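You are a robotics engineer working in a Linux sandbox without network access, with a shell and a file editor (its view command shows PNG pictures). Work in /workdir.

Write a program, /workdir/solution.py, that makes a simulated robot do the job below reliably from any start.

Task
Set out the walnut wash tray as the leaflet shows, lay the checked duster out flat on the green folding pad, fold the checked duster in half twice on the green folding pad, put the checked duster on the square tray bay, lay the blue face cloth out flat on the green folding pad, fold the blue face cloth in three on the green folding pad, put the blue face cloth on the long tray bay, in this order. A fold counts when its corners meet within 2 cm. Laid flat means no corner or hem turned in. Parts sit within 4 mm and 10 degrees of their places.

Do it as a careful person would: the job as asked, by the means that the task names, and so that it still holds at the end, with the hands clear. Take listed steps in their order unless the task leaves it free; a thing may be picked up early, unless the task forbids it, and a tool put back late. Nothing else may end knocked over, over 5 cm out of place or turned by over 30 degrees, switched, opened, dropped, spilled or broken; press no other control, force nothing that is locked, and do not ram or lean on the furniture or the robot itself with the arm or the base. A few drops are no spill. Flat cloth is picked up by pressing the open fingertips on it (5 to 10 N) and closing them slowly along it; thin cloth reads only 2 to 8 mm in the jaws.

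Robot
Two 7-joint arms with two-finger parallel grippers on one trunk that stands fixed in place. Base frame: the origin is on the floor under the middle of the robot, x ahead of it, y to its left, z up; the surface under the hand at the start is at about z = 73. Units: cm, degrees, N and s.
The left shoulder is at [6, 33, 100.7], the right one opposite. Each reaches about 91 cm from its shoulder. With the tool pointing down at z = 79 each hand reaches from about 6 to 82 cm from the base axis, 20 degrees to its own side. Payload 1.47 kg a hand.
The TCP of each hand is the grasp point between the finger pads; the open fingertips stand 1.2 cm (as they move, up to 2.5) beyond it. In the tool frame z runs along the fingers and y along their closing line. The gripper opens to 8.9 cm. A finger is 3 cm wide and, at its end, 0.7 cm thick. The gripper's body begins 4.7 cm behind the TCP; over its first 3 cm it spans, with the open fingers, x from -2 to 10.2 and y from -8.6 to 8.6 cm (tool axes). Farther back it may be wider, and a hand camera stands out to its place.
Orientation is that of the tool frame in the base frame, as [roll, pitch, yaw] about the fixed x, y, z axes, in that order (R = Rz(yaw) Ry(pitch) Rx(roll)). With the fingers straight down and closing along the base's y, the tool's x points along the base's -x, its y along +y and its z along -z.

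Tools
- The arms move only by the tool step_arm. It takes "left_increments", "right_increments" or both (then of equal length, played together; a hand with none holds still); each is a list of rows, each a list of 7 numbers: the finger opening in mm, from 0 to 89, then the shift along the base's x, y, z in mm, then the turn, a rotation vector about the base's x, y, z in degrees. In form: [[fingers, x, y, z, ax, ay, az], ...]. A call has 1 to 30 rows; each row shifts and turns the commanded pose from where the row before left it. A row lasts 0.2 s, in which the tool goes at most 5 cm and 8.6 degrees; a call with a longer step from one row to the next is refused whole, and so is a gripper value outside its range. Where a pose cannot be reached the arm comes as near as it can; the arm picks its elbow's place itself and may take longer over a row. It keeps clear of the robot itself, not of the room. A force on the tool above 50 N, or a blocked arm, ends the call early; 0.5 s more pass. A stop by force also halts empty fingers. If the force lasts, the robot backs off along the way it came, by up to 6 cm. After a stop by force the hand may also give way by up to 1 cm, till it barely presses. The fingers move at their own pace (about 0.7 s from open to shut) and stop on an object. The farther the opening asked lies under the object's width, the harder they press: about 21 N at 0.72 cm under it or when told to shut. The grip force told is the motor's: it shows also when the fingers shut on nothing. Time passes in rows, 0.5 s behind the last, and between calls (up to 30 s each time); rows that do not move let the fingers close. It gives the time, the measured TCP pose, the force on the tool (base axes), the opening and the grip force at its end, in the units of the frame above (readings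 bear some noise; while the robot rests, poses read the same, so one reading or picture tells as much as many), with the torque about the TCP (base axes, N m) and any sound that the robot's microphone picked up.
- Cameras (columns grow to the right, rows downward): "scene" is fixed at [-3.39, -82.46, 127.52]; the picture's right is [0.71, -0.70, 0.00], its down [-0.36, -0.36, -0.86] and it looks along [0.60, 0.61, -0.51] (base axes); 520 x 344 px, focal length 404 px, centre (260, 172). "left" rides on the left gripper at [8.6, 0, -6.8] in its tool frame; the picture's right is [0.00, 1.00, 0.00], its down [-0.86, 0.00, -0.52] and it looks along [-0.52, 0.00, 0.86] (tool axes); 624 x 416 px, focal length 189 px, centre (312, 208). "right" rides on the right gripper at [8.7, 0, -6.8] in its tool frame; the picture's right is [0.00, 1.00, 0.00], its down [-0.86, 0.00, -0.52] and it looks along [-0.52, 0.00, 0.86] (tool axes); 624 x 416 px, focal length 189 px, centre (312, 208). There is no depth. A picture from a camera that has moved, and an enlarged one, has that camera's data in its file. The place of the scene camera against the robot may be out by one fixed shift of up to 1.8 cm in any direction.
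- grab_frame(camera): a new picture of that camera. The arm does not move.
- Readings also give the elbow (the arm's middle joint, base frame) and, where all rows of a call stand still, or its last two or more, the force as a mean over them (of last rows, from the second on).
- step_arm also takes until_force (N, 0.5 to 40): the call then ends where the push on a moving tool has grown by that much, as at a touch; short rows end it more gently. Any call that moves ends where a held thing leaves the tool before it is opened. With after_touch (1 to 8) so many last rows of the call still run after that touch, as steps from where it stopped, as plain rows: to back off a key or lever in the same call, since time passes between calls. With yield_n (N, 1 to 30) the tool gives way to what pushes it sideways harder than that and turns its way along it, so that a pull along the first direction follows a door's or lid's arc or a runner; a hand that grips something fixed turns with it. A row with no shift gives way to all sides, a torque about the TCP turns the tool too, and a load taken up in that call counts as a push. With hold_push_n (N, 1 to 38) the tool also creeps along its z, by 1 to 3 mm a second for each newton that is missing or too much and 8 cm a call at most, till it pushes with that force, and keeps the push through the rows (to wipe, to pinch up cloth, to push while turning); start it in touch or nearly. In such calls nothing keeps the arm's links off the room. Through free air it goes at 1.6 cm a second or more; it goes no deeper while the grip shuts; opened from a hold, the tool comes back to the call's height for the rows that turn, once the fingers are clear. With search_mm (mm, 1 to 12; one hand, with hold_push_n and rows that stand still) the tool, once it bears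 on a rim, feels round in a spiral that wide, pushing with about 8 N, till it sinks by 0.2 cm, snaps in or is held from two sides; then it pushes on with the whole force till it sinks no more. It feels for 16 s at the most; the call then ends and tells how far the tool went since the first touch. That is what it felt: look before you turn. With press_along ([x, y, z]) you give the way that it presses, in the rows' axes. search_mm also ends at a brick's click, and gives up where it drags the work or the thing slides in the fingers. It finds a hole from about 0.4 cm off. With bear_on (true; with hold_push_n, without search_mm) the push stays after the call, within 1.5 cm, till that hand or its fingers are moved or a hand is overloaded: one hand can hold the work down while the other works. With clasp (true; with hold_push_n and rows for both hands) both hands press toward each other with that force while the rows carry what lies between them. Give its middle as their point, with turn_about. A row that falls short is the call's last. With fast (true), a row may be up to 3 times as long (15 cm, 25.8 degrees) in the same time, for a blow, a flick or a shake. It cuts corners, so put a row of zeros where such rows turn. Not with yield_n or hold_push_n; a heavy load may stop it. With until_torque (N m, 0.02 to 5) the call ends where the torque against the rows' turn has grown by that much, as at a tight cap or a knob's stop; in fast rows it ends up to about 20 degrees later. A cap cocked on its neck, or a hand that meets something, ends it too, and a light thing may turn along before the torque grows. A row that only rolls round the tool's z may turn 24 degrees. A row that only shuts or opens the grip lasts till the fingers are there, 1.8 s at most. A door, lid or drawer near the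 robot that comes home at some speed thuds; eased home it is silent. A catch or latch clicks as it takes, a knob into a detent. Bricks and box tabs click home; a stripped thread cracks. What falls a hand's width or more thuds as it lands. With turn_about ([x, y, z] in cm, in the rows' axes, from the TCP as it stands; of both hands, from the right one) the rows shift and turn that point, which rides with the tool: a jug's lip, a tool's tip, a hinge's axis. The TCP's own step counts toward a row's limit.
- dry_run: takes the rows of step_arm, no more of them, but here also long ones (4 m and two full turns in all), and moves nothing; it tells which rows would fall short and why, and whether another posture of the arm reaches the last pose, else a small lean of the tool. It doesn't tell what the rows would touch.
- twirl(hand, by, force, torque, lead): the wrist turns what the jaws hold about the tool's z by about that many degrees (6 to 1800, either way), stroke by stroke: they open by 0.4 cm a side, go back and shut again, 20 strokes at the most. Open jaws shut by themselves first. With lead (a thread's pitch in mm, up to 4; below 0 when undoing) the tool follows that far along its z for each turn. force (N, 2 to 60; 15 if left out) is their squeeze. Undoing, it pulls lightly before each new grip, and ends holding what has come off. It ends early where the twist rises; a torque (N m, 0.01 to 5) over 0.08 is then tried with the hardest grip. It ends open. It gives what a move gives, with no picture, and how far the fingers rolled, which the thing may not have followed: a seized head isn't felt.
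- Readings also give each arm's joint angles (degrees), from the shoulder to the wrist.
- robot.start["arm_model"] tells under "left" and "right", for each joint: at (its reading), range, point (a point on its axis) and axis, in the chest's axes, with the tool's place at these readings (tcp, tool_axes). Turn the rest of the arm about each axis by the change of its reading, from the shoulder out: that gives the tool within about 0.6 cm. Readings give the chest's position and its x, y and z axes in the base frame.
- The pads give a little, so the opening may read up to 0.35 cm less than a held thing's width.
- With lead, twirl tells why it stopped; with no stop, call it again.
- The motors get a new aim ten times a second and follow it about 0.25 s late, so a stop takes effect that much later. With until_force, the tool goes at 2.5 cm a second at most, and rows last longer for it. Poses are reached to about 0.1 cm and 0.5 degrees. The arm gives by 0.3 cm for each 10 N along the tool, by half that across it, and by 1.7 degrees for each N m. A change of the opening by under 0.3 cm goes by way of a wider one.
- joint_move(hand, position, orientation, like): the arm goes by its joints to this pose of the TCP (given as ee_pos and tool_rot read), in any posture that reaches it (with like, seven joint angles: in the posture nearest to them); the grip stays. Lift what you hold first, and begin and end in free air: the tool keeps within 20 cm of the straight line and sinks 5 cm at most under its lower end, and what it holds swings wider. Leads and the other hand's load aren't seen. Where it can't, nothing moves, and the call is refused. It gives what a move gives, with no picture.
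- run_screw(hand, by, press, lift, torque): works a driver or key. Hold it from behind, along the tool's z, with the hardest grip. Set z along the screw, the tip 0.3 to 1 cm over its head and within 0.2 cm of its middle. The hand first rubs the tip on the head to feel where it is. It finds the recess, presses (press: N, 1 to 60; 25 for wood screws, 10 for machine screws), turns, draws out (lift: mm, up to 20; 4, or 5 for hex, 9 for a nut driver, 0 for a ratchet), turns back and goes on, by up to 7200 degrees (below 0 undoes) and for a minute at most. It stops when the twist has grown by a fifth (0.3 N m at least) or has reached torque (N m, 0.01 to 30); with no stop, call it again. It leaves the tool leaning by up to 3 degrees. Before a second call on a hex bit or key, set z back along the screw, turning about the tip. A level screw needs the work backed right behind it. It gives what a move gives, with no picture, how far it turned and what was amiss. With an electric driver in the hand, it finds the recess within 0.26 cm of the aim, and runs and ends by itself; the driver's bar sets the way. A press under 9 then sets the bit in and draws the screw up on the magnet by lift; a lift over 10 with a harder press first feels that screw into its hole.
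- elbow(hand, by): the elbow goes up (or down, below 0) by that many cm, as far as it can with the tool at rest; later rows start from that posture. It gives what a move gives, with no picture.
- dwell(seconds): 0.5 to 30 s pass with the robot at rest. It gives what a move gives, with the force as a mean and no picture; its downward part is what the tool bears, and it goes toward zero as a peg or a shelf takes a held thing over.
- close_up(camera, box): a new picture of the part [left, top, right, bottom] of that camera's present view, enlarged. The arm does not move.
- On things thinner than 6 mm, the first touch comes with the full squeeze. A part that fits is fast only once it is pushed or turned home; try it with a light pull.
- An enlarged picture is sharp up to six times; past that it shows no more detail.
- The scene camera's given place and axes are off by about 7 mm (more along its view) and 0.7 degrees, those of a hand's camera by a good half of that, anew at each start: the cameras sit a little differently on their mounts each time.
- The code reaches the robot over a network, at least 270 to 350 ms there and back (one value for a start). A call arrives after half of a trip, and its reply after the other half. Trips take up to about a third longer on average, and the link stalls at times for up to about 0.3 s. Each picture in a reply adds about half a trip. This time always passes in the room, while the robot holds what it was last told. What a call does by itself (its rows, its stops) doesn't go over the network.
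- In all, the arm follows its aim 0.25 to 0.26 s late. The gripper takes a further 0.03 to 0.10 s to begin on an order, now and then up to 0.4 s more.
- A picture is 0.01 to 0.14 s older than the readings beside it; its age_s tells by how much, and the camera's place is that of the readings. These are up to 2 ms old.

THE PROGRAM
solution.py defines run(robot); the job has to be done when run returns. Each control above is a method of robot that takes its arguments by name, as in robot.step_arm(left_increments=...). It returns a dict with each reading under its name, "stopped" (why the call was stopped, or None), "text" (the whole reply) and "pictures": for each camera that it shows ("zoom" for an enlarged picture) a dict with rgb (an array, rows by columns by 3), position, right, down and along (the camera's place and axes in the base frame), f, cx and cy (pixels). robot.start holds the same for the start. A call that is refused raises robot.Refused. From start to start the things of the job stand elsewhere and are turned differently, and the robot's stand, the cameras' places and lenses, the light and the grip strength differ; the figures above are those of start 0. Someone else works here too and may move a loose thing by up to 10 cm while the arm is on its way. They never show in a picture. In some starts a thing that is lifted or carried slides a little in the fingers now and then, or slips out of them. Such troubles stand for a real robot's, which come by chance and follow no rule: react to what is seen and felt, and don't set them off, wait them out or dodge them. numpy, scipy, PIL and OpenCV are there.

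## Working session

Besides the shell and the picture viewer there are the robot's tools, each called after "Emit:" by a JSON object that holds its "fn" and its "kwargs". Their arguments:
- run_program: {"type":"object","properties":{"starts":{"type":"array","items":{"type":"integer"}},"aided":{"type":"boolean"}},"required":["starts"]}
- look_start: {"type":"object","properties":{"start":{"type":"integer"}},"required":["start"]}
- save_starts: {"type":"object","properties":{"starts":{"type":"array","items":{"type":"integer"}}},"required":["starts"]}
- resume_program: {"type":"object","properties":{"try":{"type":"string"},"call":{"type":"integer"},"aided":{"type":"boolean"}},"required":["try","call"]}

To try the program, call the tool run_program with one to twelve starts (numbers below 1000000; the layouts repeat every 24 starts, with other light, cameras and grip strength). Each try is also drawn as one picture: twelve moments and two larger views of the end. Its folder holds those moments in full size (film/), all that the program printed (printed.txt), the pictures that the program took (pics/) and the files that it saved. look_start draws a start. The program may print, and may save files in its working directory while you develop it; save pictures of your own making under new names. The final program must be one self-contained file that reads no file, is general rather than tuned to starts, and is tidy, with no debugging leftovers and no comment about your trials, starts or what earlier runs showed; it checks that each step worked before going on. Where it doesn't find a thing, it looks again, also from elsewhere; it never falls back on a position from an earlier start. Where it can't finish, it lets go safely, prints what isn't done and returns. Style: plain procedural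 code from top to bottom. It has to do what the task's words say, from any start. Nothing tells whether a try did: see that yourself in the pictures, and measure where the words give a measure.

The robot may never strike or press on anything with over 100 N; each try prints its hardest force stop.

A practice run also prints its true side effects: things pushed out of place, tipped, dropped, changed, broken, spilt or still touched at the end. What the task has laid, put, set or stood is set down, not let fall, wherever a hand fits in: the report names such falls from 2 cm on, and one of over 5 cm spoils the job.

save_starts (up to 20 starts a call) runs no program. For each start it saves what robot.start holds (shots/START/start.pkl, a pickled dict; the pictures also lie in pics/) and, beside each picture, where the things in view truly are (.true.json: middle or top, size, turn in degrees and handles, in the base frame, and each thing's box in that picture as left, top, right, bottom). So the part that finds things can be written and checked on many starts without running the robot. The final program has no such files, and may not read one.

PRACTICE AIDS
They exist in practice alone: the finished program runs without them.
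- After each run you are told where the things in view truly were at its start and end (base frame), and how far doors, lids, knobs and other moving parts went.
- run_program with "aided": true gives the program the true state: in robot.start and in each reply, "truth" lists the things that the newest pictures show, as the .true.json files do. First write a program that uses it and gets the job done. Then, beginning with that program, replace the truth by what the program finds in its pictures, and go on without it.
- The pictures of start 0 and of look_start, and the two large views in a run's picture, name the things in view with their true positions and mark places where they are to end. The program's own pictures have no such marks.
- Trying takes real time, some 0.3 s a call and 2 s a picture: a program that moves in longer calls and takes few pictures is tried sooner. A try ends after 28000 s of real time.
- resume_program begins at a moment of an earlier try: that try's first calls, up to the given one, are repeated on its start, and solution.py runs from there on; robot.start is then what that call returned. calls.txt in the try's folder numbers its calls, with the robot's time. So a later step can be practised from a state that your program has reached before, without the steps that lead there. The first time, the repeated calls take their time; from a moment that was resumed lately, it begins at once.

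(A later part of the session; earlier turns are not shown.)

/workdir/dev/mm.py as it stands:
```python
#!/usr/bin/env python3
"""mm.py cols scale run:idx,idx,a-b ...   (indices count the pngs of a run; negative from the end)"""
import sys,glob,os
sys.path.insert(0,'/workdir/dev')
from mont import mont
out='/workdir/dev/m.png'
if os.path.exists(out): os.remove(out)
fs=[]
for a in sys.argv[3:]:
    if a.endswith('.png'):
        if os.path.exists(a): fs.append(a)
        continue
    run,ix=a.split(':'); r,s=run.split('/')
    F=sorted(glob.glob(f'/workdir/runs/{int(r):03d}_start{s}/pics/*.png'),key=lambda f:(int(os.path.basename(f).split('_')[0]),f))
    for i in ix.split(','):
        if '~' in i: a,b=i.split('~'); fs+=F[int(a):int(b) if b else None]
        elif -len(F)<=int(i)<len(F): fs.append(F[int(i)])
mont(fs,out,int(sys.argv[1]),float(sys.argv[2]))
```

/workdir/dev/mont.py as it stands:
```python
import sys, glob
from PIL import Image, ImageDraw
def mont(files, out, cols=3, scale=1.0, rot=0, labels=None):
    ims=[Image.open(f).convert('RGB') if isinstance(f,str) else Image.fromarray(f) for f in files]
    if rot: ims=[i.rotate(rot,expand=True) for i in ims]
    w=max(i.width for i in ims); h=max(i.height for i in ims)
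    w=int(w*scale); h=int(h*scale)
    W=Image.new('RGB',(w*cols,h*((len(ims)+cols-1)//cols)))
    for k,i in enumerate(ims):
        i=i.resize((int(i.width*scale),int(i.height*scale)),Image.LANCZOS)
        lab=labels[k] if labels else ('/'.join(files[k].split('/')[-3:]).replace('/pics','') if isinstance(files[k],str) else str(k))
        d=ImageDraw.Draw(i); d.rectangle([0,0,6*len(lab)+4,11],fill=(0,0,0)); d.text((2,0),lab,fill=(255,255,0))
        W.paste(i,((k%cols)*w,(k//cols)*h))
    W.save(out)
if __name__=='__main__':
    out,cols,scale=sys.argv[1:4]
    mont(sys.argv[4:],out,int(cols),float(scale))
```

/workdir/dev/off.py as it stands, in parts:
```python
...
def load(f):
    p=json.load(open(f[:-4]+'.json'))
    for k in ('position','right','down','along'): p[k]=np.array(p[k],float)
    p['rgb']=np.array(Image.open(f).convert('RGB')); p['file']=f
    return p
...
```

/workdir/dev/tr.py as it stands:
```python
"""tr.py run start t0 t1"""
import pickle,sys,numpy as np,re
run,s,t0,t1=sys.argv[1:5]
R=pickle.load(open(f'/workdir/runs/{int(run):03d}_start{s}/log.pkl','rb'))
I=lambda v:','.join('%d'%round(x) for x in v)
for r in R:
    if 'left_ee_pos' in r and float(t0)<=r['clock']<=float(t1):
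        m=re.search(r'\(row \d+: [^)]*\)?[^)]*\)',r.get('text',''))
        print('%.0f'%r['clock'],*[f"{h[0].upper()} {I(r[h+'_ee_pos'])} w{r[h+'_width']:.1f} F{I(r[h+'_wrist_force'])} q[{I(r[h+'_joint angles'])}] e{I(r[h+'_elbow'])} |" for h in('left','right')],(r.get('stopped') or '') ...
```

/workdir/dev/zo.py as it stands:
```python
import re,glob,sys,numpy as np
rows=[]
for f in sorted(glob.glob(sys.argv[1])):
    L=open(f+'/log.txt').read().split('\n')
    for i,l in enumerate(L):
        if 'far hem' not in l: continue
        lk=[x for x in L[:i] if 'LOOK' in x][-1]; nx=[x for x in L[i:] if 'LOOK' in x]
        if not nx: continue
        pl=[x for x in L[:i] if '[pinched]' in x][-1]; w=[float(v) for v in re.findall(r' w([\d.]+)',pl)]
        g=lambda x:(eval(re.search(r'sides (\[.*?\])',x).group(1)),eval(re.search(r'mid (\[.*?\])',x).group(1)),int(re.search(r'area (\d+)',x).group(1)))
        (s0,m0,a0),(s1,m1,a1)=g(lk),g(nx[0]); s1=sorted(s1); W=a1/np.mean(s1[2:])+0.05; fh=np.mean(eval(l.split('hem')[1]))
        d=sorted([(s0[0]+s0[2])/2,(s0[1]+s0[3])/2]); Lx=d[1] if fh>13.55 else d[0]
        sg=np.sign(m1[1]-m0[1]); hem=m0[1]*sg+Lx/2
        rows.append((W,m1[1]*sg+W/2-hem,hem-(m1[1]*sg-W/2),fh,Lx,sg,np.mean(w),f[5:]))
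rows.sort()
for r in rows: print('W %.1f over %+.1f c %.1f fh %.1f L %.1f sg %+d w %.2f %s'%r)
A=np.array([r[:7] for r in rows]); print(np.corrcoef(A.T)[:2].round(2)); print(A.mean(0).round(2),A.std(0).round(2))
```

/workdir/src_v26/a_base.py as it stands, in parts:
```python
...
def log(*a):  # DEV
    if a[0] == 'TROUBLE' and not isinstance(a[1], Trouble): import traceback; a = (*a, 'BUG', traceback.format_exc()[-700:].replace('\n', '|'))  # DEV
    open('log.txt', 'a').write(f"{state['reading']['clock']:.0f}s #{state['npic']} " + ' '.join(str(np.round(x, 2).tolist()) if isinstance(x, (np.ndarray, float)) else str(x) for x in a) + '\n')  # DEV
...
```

View /workdir/dev/m.png

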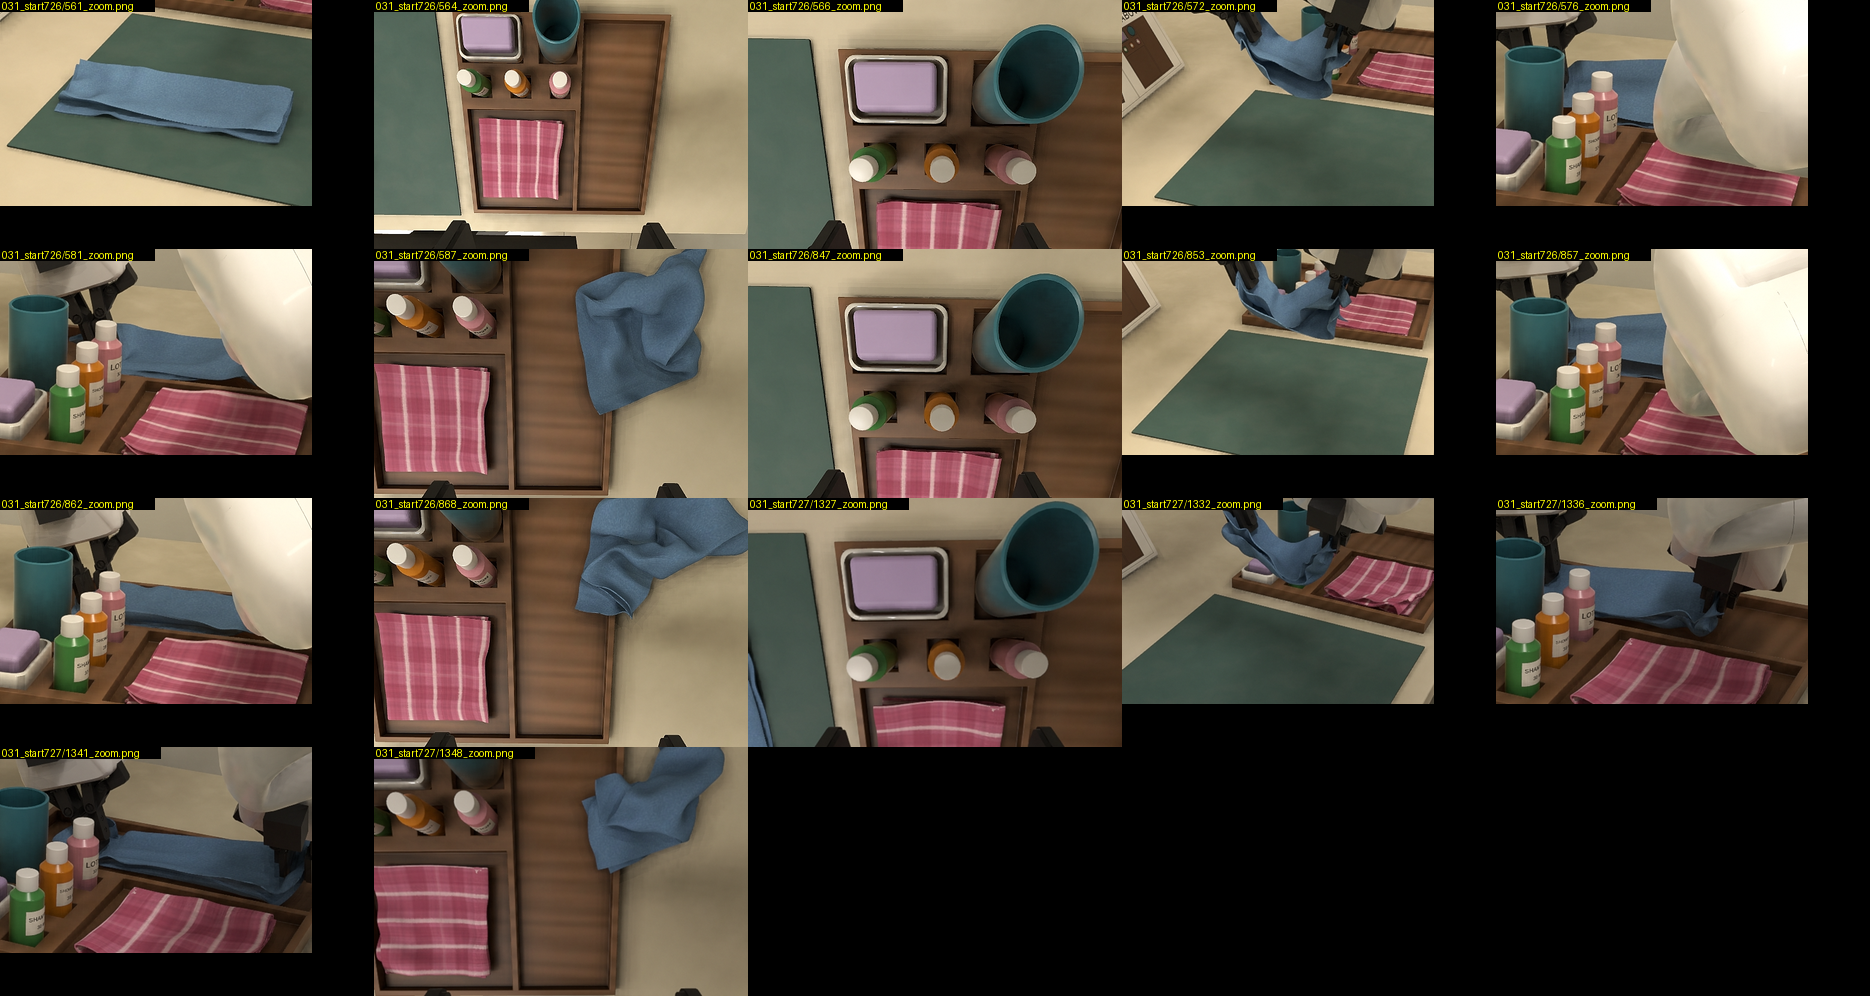

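```bash
cd /workdir && awk '$1+0>640 && $1+0<1150' runs/031_start724/log.txt | cut -c1-210; grep -B4 -A3 -m2 TROUBLE runs/031_start721/log.txt | cut -c1-330
```

```text
642s #62 part green [51.5, -24.86, -89.38] [2.9, 2.88] true [0.0, 0.0, 0.0, 0.0, 0.0]
642s #62 tray [45.62, -37.32, 0.14] 120 0.64
642s #62 sits? [0.14, 0.06] 0.0
642s #62 [tray] rt=576 L[40.01, 31.66, 103.99] w8.85 R[44.76, -24.91, 87.12] w8.86
652s #62 tidied left [-95.9, 65.3, 136.8, 144.3, -56.0, 83.1, 61.1] [19.3, -41.3, -1.6, 149.3, -8.9, 53.4, 21.9]
652s #63 LOOK area 150 sides [13.6, 15.7, 15.7, 9.3] gaps [1.0, 0.9, 1.7, 1.4] mid [-6.1, 32.4] K [(-1, 38, 132, 4.9), (-3, 41, 72, 2.6), (-13, 31, 104, 2.0), (-13, 22, 74, 2.1), (-10, 23, 111, 2.5), (-2, 24, 8
652s #63 HEAP
664s #63 [pinched] rt=610 L[35.43, 24.46, 75.45] w0.36 R[40.1, -34.39, 103.92] w8.86
681s #66 tip [37.16, -1.14, 95.57] len 26.8
691s #66 [took] rt=719 L[42.03, -1.31, 121.92] w0.36 R[37.18, -1.58, 96.56] w0.26
708s #69 tip [46.2, 2.62, 89.65] len 32.68
712s #69 [took] rt=785 L[46.22, 3.26, 90.66] w0.18 R[42.12, -1.22, 121.81] w0.26
723s #70 apex [(6, -1, 96, 0.8, 25), (-13, 16, 49, 2.7, 1), (-15, -19, 27, 8.6, 35)]
730s #70 tidied right [-116.3, -14.8, 149.2, 107.7, 8.8, 59.5, 73.1] [37.0, 13.0, -1.6, 107.7, 0.3, 59.0, 79.0]
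743s #70 [pinched] rt=864 L[33.8, 14.19, 76.51] w0.18 R[48.91, -2.42, 75.91] w0.29
750s #70 [taut] rt=885 L[42.12, 11.08, 109.6] w0.18 R[42.07, -13.77, 109.86] w0.29
768s #71 LOOK area 667 sides [25.2, 27.4, 23.3, 26.8] gaps [0.4, 0.3, 0.2, 0.5] mid [4.2, 0.0] K [(19, 13, 77, 1.8), (-8, 13, 96, 0.9), (-10, -12, 90, 1.0), (17, -15, 68, 3.9)]
768s #71 SMOOTH d
784s #72 LOOK area 718 sides [26.7, 26.2, 27.8, 26.0] gaps [0.3, 0.1, 0.4, 0.2] mid [0.0, 0.2] K [(13, 14, 88, 0.6), (-15, 13, 94, 0.9), (-15, -13, 93, 0.9), (13, -14, 89, 1.6)]
784s #72 hem (2.5, [[13.0, -14.0], [13.0, 14.0]])
784s #72 VRELAY
795s #72 [pinched] rt=955 L[55.67, 11.08, 75.95] w0.19 R[56.27, -13.11, 75.94] w0.0
795s #72 MISS ['right']
809s #72 [pinched] rt=986 L[55.66, 11.09, 75.98] w0.19 R[55.99, -13.1, 75.91] w0.3
815s #72 span 24.24
817s #72 [taut] rt=1009 L[41.97, 10.99, 105.93] w0.19 R[41.83, -14.09, 105.87] w0.3
833s #73 LOOK area 708 sides [28.1, 28.0, 25.4, 25.4] gaps [1.0, 0.6, 0.5, 0.4] mid [-3.0, -0.8] K [(10, 13, 96, 0.7), (-15, 13, 70, 4.4), (-17, -14, 94, 1.7), (10, -15, 94, 0.8)]
833s #73 SMOOTH d
849s #74 LOOK area 758 sides [27.4, 27.6, 27.8, 27.3] gaps [0.1, 1.0, 0.2, 0.1] mid [1.1, -0.3] K [(15, 14, 89, 0.4), (-13, 14, 76, 1.3), (-12, -14, 97, 2.1), (15, -14, 97, 0.8)]
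849s #74 SMOOTH d
864s #75 LOOK area 773 sides [27.8, 27.9, 27.8, 27.7] gaps [0.1, 1.2, 0.3, 0.0] mid [-0.9, -0.1] K [(13, 14, 89, 0.5), (-15, 14, 84, 0.8), (-15, -13, 131, 3.5), (-13, -14, 123, 3.0), (13, -14, 94, 0.7)]
864s #75 WIPE
885s #76 LOOK area 774 sides [27.8, 27.9, 27.8, 27.7] gaps [0.1, 1.0, 0.2, 0.0] mid [-0.9, -0.2] K [(13, 14, 90, 0.4), (-15, 14, 81, 1.1), (-14, -14, 116, 3.1), (13, -14, 95, 0.8)]
885s #76 SMOOTH d
901s #77 LOOK area 773 sides [27.7, 27.8, 27.9, 27.8] gaps [0.1, 0.8, 0.2, 0.0] mid [1.7, -0.1] K [(16, 14, 87, 0.6), (-12, 14, 86, 0.4), (16, -14, 95, 0.8)]
901s #77 hem (1.6, [[16.0, -14.0], [16.0, 14.0]])
901s #77 RELAY
912s #77 [pinched] rt=1147 L[58.56, 10.76, 75.96] w0.03 R[59.02, -13.5, 76.04] w0.66
912s #77 MISS ['left']
923s #77 [pinched] rt=1178 L[58.01, 10.62, 75.92] w0.21 R[59.01, -13.51, 76.04] w0.66
926s #77 TROUBLE the hem was not caught
942s #78 LOOK area 687 sides [26.6, 26.9, 23.7, 27.7] gaps [1.2, 0.4, 0.1, 0.2] mid [1.8, 0.3] K [(13, 15, 96, 1.5), (-10, 14, 88, 0.5), (-10, -14, 117, 3.5), (15, -14, 71, 2.4)]
942s #78 hem (5.1, [[15.0, -14.0], [13.0, 15.0]])
942s #78 VRELAY
953s #78 [pinched] rt=1224 L[56.02, 11.16, 75.92] w0.26 R[58.08, -12.93, 76.13] w0.78
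956s #78 TROUBLE the hem was not caught
970s #79 LOOK area 663 sides [27.8, 26.0, 26.9, 22.7] gaps [0.2, 1.2, 0.9, 0.6] mid [1.4, 0.3] K [(13, 15, 73, 1.8), (-10, 14, 86, 0.6), (-10, -14, 118, 3.5), (14, -13, 100, 3.3)]
970s #79 hem (5.5, [[-10.0, 14.0], [-10.0, -14.0]])
970s #79 RELAY
980s #79 [pinched] rt=1269 L[38.54, 11.16, 75.93] w0.2 R[39.24, -13.25, 75.91] w0.2
985s #79 span 24.52
985s #79 TROUBLE a corner slipped
1008s #80 LOOK area 247 sides [13.2, 17.5, 18.8, 15.7] gaps [3.6, 1.9, 0.2, 0.3] mid [-0.6, -4.5] K [(9, 3, 114, 2.2), (7, 7, 68, 2.5), (-8, 0, 118, 3.8), (-11, -7, 69, 2.7), (13, -13, 94, 2.0), (15, -10, 92, 1
1008s #80 HEAP
1024s #80 [pinched] rt=1362 L[55.9, -11.09, 75.78] w0.38 R[40.07, -34.42, 104.03] w8.85
1034s #80 TROUBLE the cloth is not in the jaws
1044s #81 LOOK area 204 sides [16.8, 17.9, 21.8, 5.6] gaps [1.7, 0.6, 5.4, 0.1] mid [9.9, -6.7] K [(16, -2, 104, 1.7), (11, 2, 124, 2.4), (8, 4, 90, 0.5), (4, -10, 127, 4.6), (6, -16, 91, 1.4), (19, -13, 98, 1.
1044s #81 HEAP
1055s #81 [pinched] rt=1405 L[53.34, -1.52, 75.94] w0.67 R[40.04, -34.44, 104.0] w8.85
1064s #81 TROUBLE the cloth is not in the jaws
1075s #82 LOOK area 216 sides [19.0, 15.4, 26.8, 6.3] gaps [1.2, 2.0, 2.8, 0.0] mid [5.3, -5.7] K [(16, -13, 141, 7.5), (14, -8, 151, 6.0), (11, -4, 158, 6.8), (1, 8, 46, 4.2), (-1, 3, 144, 4.0), (-1, -7, 116, 
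1075s #82 HEAP
1087s #82 [pinched] rt=1453 L[47.26, 1.33, 75.96] w0.3 R[40.0, -34.43, 103.94] w8.85
1096s #82 TROUBLE the cloth is not in the jaws
1107s #83 LOOK area 190 sides [19.2, 16.9, 19.2, 16.9] gaps [4.6, 9.0, 1.4, 0.6] mid [7.0, -5.3] K [(16, -8, 119, 2.9), (13, 0, 111, 4.1), (14, 5, 58, 2.9), (-2, -5, 90, 2.3), (12, -14, 130, 3.0), (16, -13, 89,
1107s #83 HEAP
1119s #83 [pinched] rt=1509 L[58.2, -11.77, 76.07] w1.24 R[39.98, -34.36, 104.02] w8.85
1131s #83 TROUBLE the cloth is not in the jaws
1141s #84 LOOK area 187 sides [21.0, 6.2, 19.8, 14.3] gaps [5.4, 0.4, 2.2, 0.1] mid [10.0, -6.3] K [(16, -5, 138, 4.0), (14, -1, 111, 2.5), (14, 5, 57, 2.5), (1, -7, 92, 0.6), (11, -14, 117, 3.4), (14, -15, 135
1141s #84 HEAP
105s #19 stood [0.0, 0.06, 0.01] 5.66
110s #21 part white [52.71, -4.21, 78.21] [8.94, 5.55] true [0.0, 0.0, 0.0, 0.0, 0.0]
122s #21 took 5.58 [-0.07, -0.03, -0.01]
122s #21 carry 76.4 [2.92, -7.45]
125s #21 TROUBLE stopped in row 3 (right hand): the held thing left the tool; the commanded pose is now the measured one
131s #23 part white [52.58, -4.21, 79.78] [8.96, 5.57] true [0.0, 0.0, 0.0, 0.0, 0.0]
144s #23 took 5.6 [-0.04, -0.04, 0.07]
144s #23 carry 76.4 [2.94, -7.44]
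--
352s #39 part pink [80.84, -29.19, -16.82] [2.93, 2.93] true [0.0, 0.0, 0.0, 0.0, 0.0]
352s #39 fetch pink right [80.53, -29.19, 77.18] [180.0, 15.0, -0.0] 3.0 4.8 room 2.66
361s #39 took 2.97 [0.1, 0.04, 0.1]
361s #39 carry 76.4 [-2.58, 7.57]
370s #39 TROUBLE the pink lotion bottle has slid down in the jaws, or met something
378s #39 stood [-0.05, 0.14, 3.96] 1.89
382s #41 part pink [53.2, -4.25, 35.48] [2.97, 2.98] true [0.0, 0.0, 0.0, 0.0, 0.0]
395s #44 paper 888777788888888888888888888888888000000000000000000000000000000000000000000000000000000000
```

```bash
cd /workdir && python3 dev/mm.py 5 0.6 31/724:76~85,100 31/720:138~148 && python3 dev/tr.py 31 724 908 928 | sed 's/q\[[^]]*\] e[-0-9,]*//g'| cut -c1-200; python3 dev/tr.py 31 724 950 990 | sed 's/q\[[^]]*\] e[-0-9,]*//g'| cut -c1-200;  python3 dev/tr.py 31 724 1020 1036 | sed 's/q\[[^]]*\] e[-0-9,]*//g'| cut -c1-200; python3 - <<'EOF'
import pickle,glob,re
for f in sorted(glob.glob('/workdir/runs/031_*/log.pkl')):
    R=pickle.load(open(f,'rb'))
    for i,r in enumerate(R):
        s=r.get('stopped') or ''
        if s and 'as was asked' not in s and 'left the tool' not in s and 'it sank' not in s: print(f[-11:-8],round(r['clock']),s[:110],r['left_ee_pos'],r['left_width'],r['right_ee_pos'],r['right_width'])
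EOF
```

```text
908 L 60,11,77 w4.5 F0,0,0  | R 60,-14,77 w4.6 F0,0,0  |  
912 L 59,11,76 w0.0 F4,0,7  | R 59,-14,76 w0.7 F11,1,5  |  
913 L 58,11,77 w0.0 F1,0,0  | R 59,-14,76 w0.7 F10,0,5  |  
915 L 58,11,77 w5.2 F-1,0,0  | R 59,-14,76 w0.7 F12,2,5  |  
923 L 58,11,76 w0.2 F-6,0,8  | R 59,-14,76 w0.7 F11,1,5  |  
925 L 57,11,79 w0.2 F0,0,1  | R 56,-13,78 w0.0 F0,1,0  | stopped in row 2 (right hand): the held  
926 L 56,11,80 w0.2 F0,-1,0  | R 56,-14,80 w0.0 F0,-1,-1  |  
927 L 56,11,78 w0.2 F0,0,0  | R 56,-14,80 w0.0 F0,0,0  |  
953 L 56,11,76 w0.3 F2,2,6  | R 58,-13,76 w0.8 F7,0,6  |  
955 L 54,11,78 w0.3 F0,0,2  | R 55,-13,78 w0.0 F-2,0,1  | stopped in row 2 (right hand): the held  
956 L 54,11,80 w0.3 F0,-1,0  | R 55,-13,80 w0.0 F-1,0,0  |  
957 L 54,11,78 w0.3 F0,0,0  | R 55,-13,80 w0.0 F0,0,0  |  
958 L 54,11,78 w3.4 F0,0,-1  | R 55,-13,80 w3.5 F1,-1,0  |  
961 L 54,11,90 w3.4 F0,0,-1  | R 56,-13,90 w3.5 F0,1,0  |  
962 L 54,22,90 w3.4 F0,1,0  | R 56,-25,90 w3.5 F0,0,0  |  
964 L 40,32,104 w8.9 F1,0,0  | R 56,-25,90 w3.5 F0,0,0  |  
966 L 40,32,104 w8.9 F-1,0,0  | R 40,-35,104 w8.9 F0,0,0  |  
970 L 38,-2,102 w8.9 F0,0,1  | R 40,-34,104 w8.9 F1,0,0  |  
974 L 36,11,93 w4.5 F0,-1,0  | R 37,-13,93 w4.4 F0,0,-1  |  
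976 L 36,11,76 w4.5 F0,0,0  | R 37,-13,76 w4.4 F-1,1,0  |  
980 L 39,11,76 w0.2 F-4,-1,7  | R 39,-13,76 w0.2 F-3,1,10  |  
981 L 41,11,80 w0.2 F1,0,1  | R 41,-13,80 w0.3 F0,1,-1  |  
984 L 42,11,105 w0.2 F2,-3,-3  | R 42,-14,105 w0.0 F0,0,0  | stopped in row 8 (right hand): the held  
985 L 42,11,106 w0.3 F3,-4,-6  | R 42,-14,106 w0.0 F0,0,1  |  
986 L 42,11,106 w0.3 F3,-4,-6  | R 42,-14,106 w3.5 F0,0,-1  |  
988 L 42,11,106 w0.3 F4,-3,-4  | R 42,-13,106 w3.5 F-1,0,1  |  
989 L 42,11,106 w0.3 F3,-3,-5  | R 42,-25,106 w3.5 F0,0,0  |  
1024 L 56,-11,76 w0.4 F0,0,6  | R 40,-34,104 w8.8 F1,-1,1  |  
1026 L 56,-11,96 w0.0 F0,0,3  | R 40,-34,104 w8.8 F0,0,1  | stopped in row 7 (left hand): the held t 
1030 L 42,-2,121 w0.0 F0,-1,-1  | R 40,-34,104 w8.8 F0,0,0  |  
1034 L 42,-2,121 w0.0 F0,0,0  | R 40,-34,104 w8.8 F0,0,-1  |  
1036 L 42,-2,121 w8.9 F0,0,1  | R 40,-34,104 w8.8 F1,0,0  |  
721 906 stopped in row 9 (left hand): the force on the tool passed its limit at 52 N (the readings are from after the  [43.05, 1.56, 120.77] 0.67 [40.96, 5.75, 113.46] 5.12
721 910 stopped in row 10 (left hand): the force on the tool passed its limit at 79 N (the readings are from after the [52.06, -3.72, 87.9] 0.67 [50.13, 0.29, 81.41] 0.44
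721 915 stopped in row 2 (right hand): the force on the tool passed its limit at 50 N (the readings are from after the [52.46, -3.9, 92.02] 3.65 [50.23, -1.03, 87.47] 3.38
723 1277 stopped in row 5 (right hand): the force on the tool passed its limit at 50 N (the readings are from after the [39.9, 26.46, 103.99] 8.84 [34.41, -15.82, 75.88] 0.0
724 1158 stopped in row 7 (left hand): the arm was blocked; the commanded pose is now the measured one [57.19, -11.71, 84.77] 0.34 [40.02, -34.44, 103.96] 8.85
724 1546 stopped in row 13 (left hand): the arm was blocked; the commanded pose is now the measured one [53.97, -6.23, 102.7] 0.21 [39.89, -34.23, 103.9] 8.85
724 2446 stopped in row 9 (left hand): the arm was blocked; the commanded pose is now the measured one [56.22, -7.7, 90.33] 0.26 [40.03, -34.37, 104.0] 8.85
724 2452 stopped in row 5 (left hand): the arm was blocked; the commanded pose is now the measured one [54.66, -6.98, 91.31] 0.16 [39.92, -34.2, 104.02] 8.85
726 2050 stopped in row 9 (right hand): the force on the tool passed its limit at 50 N (the readings are from after the [35.74, 26.62, 103.97] 8.82 [36.8, -52.46, 76.07] 0.34
727 3433 stopped in row 4 (right hand): the force on the tool passed its limit at 50 N (the readings are from after the [39.95, 36.45, 103.95] 8.87 [41.76, -42.62, 76.03] 0.0
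727 4056 stopped in row 10 (right hand): the force on the tool passed its limit at 50 N (the readings are from after th [39.94, 36.3, 103.99] 8.86 [41.65, -42.77, 76.06] 0.0
727 4098 stopped in row 16 (right hand): the force on the tool passed its limit at 50 N (the readings are from after th [39.95, 36.4, 103.99] 8.86 [41.52, -42.59, 76.04] 0.0
727 4418 stopped in row 6 (right hand): the force on the tool passed its limit at 50 N (the readings are from after the [40.01, 36.33, 104.01] 8.86 [41.7, -42.65, 76.05] 0.01
```

View /workdir/dev/m.png

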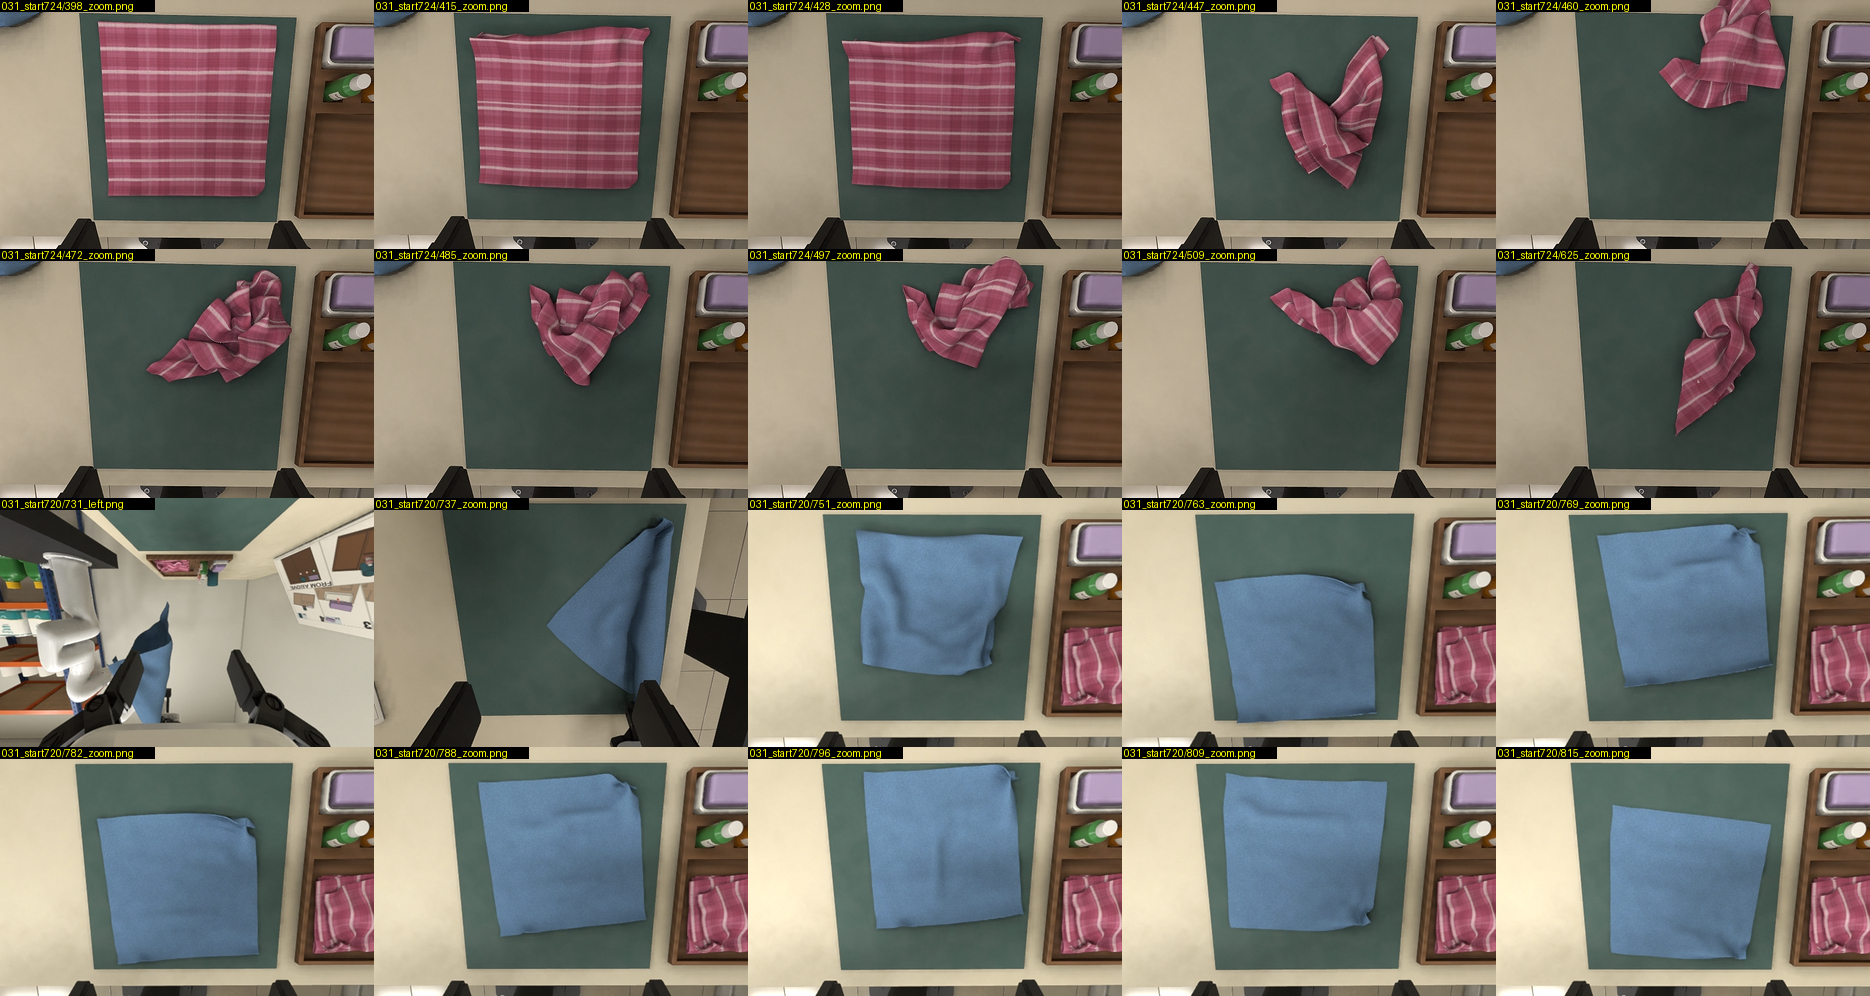

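```bash
cd /workdir && python3 dev/mm.py 6 0.5 31/721:101,102,119,120 31/722:95,96,112,113,146,147 31/723:108,109 31/726:98,99 31/735:108,109 31/730:138,139 31/730:182,183 31/735:132,133,169,170 31/742:109,110,131,132 31/722:153,154; python3 dev/zo.py 'runs/031_*' | tail -31;  python3 dev/tr.py 31 727 3288 3325 | sed 's/q\[[^]]*\] e[-0-9,]*//g'| cut -c1-200; python3 dev/tr.py 31 726 1985 2015 | sed 's/q\[[^]]*\] e[-0-9,]*//g'| cut -c1-200; python3 dev/tr.py 31 721 880 920 | cut -c1-220
```

```text
W 8.1 over -4.2 c 12.2 fh 13.0 L 24.6 sg -1 w 0.38 031_start730
W 8.2 over -3.3 c 11.5 fh 13.9 L 25.2 sg -1 w 0.27 031_start735
W 8.3 over -3.8 c 12.1 fh 14.2 L 25.6 sg -1 w 0.24 031_start727
W 8.3 over -3.6 c 11.9 fh 13.1 L 24.6 sg +1 w 0.28 031_start723
W 8.3 over -3.3 c 11.6 fh 14.0 L 25.5 sg +1 w 0.23 031_start726
W 8.5 over -3.7 c 12.2 fh 13.2 L 24.7 sg -1 w 0.28 031_start738
W 8.5 over -2.9 c 11.3 fh 14.3 L 25.8 sg -1 w 0.26 031_start742
W 8.6 over -3.5 c 12.1 fh 14.2 L 25.9 sg -1 w 0.24 031_start742
W 8.6 over -3.2 c 11.9 fh 13.9 L 25.3 sg +1 w 0.23 031_start726
W 8.7 over -3.3 c 11.9 fh 13.9 L 25.8 sg -1 w 0.24 031_start727
W 8.7 over -3.4 c 12.1 fh 14.1 L 25.6 sg -1 w 0.27 031_start735
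W 8.8 over -3.7 c 12.5 fh 13.8 L 25.6 sg +1 w 0.33 031_start725
W 8.9 over -3.8 c 12.7 fh 13.1 L 24.6 sg +1 w 0.24 031_start725
W 9.0 over -3.3 c 12.3 fh 13.2 L 24.6 sg -1 w 0.28 031_start722
W 9.0 over -3.3 c 12.3 fh 13.6 L 24.6 sg +1 w 0.34 031_start725
W 9.0 over -3.2 c 12.2 fh 14.1 L 25.4 sg -1 w 0.25 031_start735
W 9.1 over -3.2 c 12.3 fh 13.5 L 24.5 sg +1 w 0.25 031_start721
W 9.2 over -3.1 c 12.2 fh 13.3 L 24.3 sg -1 w 0.26 031_start730
W 9.2 over -3.4 c 12.6 fh 13.3 L 24.8 sg -1 w 0.27 031_start722
W 9.2 over -3.2 c 12.3 fh 13.3 L 24.3 sg -1 w 0.47 031_start730
W 9.3 over -3.2 c 12.5 fh 13.6 L 25.2 sg -1 w 0.28 031_start730
W 9.3 over -3.6 c 12.8 fh 13.1 L 24.6 sg -1 w 0.25 031_start722
W 9.5 over -2.1 c 11.6 fh 13.9 L 25.6 sg +1 w 0.23 031_start723
W 9.5 over -3.6 c 13.0 fh 13.8 L 25.6 sg +1 w 0.24 031_start726
W 9.6 over -3.5 c 13.1 fh 13.6 L 25.6 sg -1 w 0.26 031_start735
W 9.7 over -3.7 c 13.4 fh 13.8 L 25.7 sg +1 w 0.41 031_start721
W 9.8 over -3.5 c 13.3 fh 13.8 L 25.5 sg -1 w 0.28 031_start722
[[ 1.    0.27  0.73 -0.06  0.06  0.08  0.12]
 [ 0.27  1.   -0.47  0.36  0.15  0.07 -0.25]]
[ 8.92 -3.38 12.3  13.66 25.16 -0.26  0.28] [0.47 0.37 0.52 0.39 0.52 0.97 0.06]
3291 L 38,-40,79 w0.5 F0,0,0  | R 54,-41,78 w0.5 F0,0,0  |  
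3295 L 40,-39,79 w0.5 F17,-1,-2  | R 60,-41,78 w1.6 F-17,1,2  |  
3297 L 40,-39,79 w0.5 F21,-2,3  | R 60,-41,82 w1.6 F-22,0,-2  |  
3299 L 38,-40,79 w0.5 F0,0,0  | R 55,-41,78 w0.2 F-1,1,1  |  
3300 L 38,-40,79 w0.5 F1,0,0  | R 55,-41,77 w0.2 F2,0,2  |  
3305 L 33,-40,79 w1.6 F12,-1,1  | R 54,-41,77 w0.2 F-11,0,5  |  
3307 L 31,-40,82 w1.7 F2,0,2  | R 55,-41,77 w0.2 F-1,-1,2  | stopped in row 3 (left hand): the held t 
3308 L 32,-40,83 w1.4 F1,0,-1  | R 55,-41,77 w0.2 F-1,-1,1  |  
3310 L 32,-40,83 w1.4 F1,-1,0  | R 55,-51,97 w0.2 F0,0,0  |  
3317 L 41,30,103 w8.9 F0,0,0  | R 55,-51,97 w0.2 F0,0,0  |  
3319 L 40,37,104 w8.9 F0,0,0  | R 55,-51,97 w0.2 F1,0,1  |  
3322 L 40,36,104 w8.9 F0,0,0  | R 38,-42,96 w8.9 F1,0,-1  |  
1987 L 31,-1,76 w0.7 F-6,-4,12  | R 47,0,76 w0.5 F5,-1,10  |  
1990 L 32,1,94 w0.7 F0,0,-1  | R 46,0,93 w0.5 F0,0,0  |  
1996 L 34,-49,94 w0.7 F0,0,-1  | R 48,-51,94 w0.5 F0,-1,0  |  
1999 L 34,-49,78 w0.7 F0,0,0  | R 49,-51,78 w0.5 F0,0,0  |  
2004 L 35,-49,78 w0.7 F18,-1,-3  | R 55,-51,78 w1.6 F-18,0,2  |  
2006 L 36,-49,79 w0.8 F22,0,2  | R 55,-51,82 w1.6 F-22,1,-2  |  
2008 L 34,-49,78 w0.7 F0,0,0  | R 50,-51,78 w1.2 F1,0,0  |  
2010 L 34,-49,78 w0.7 F1,0,0  | R 50,-51,77 w1.2 F1,0,1  |  
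2014 L 27,-49,79 w1.6 F0,1,-1  | R 50,-51,77 w1.2 F0,1,1  |  
888 L 64,26,76 w0.7 F1,0,7 q[-15,40,24,101,-22,44,115] e28,37,120 | R 40,-34,104 w8.9 F0,0,0 q[-23,-28,16,130,8,77,80] e-2,-28,129 |  
892 L 42,-1,122 w0.7 F0,-1,0 q[-16,-13,39,96,41,81,111] e4,29,130 | R 40,-34,104 w8.9 F0,1,0 q[-23,-28,16,130,8,77,80] e-2,-28,129 |  
896 L 42,-1,122 w0.7 F0,0,0 q[-18,-13,41,96,41,82,111] e4,29,130 | R 40,-34,104 w8.9 F0,-1,1 q[-23,-28,16,130,8,77,80] e-2,-28,129 |  
899 L 42,-1,122 w0.7 F0,0,0 q[-18,-14,41,96,41,82,111] e4,29,130 | R 42,-23,98 w8.9 F0,0,1 q[-16,-4,-4,139,61,90,42] e9,-34,130 |  
901 L 42,-1,122 w0.7 F0,-1,0 q[-18,-14,41,96,41,82,111] e5,29,130 | R 35,-16,113 w8.9 F0,0,0 q[-14,-36,-1,144,66,96,68] e-7,-30,128 |  
903 L 42,-1,122 w0.7 F0,-1,0 q[-18,-14,41,96,41,82,111] e4,29,130 | R 49,-16,113 w8.9 F0,0,-1 q[-11,-7,2,119,68,91,66] e8,-33,130 |  
906 L 43,2,121 w0.7 F1,2,1 q[-19,-13,39,96,39,84,111] e5,29,130 | R 41,6,113 w5.1 F0,-1,-1 q[2,-19,25,132,94,60,70] e1,-31,130 | stopped in row 9 (left hand): the force  
908 L 51,-4,121 w0.7 F-2,3,1 q[-12,12,46,78,22,75,120] e16,31,129 | R 50,0,113 w0.4 F0,-2,-2 q[-3,-6,20,120,84,66,70] e8,-31,130 |  
910 L 52,-4,88 w0.7 F-3,3,8 q[-9,26,44,117,28,28,96] e22,32,126 | R 50,0,81 w0.4 F2,-2,0 q[0,34,18,123,97,59,25] e26,-32,122 | stopped in row 10 (left hand): the force 
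914 L 52,-4,88 w3.5 F0,0,0 q[-9,25,44,117,28,28,96] e22,32,126 | R 50,0,81 w3.5 F0,-1,0 q[0,34,18,123,97,59,25] e26,-31,122 |  
915 L 52,-4,92 w3.6 F0,1,2 q[-11,21,46,115,30,33,97] e21,32,127 | R 50,-1,87 w3.4 F-1,-1,-4 q[-3,24,19,127,95,62,34] e22,-32,126 | stopped in row 2 (right hand): the force 
917 L 52,8,92 w3.5 F-1,-1,0 q[-26,11,46,123,40,43,79] e16,34,129 | R 50,-13,88 w3.5 F0,0,0 q[-13,21,11,130,82,74,34] e21,-35,126 |  
919 L 40,32,104 w8.8 F1,-1,1 q[-37,-32,31,130,16,79,76] e-2,24,128 | R 50,-13,88 w3.5 F0,0,1 q[-13,22,11,130,82,74,34] e21,-35,126 |  
```

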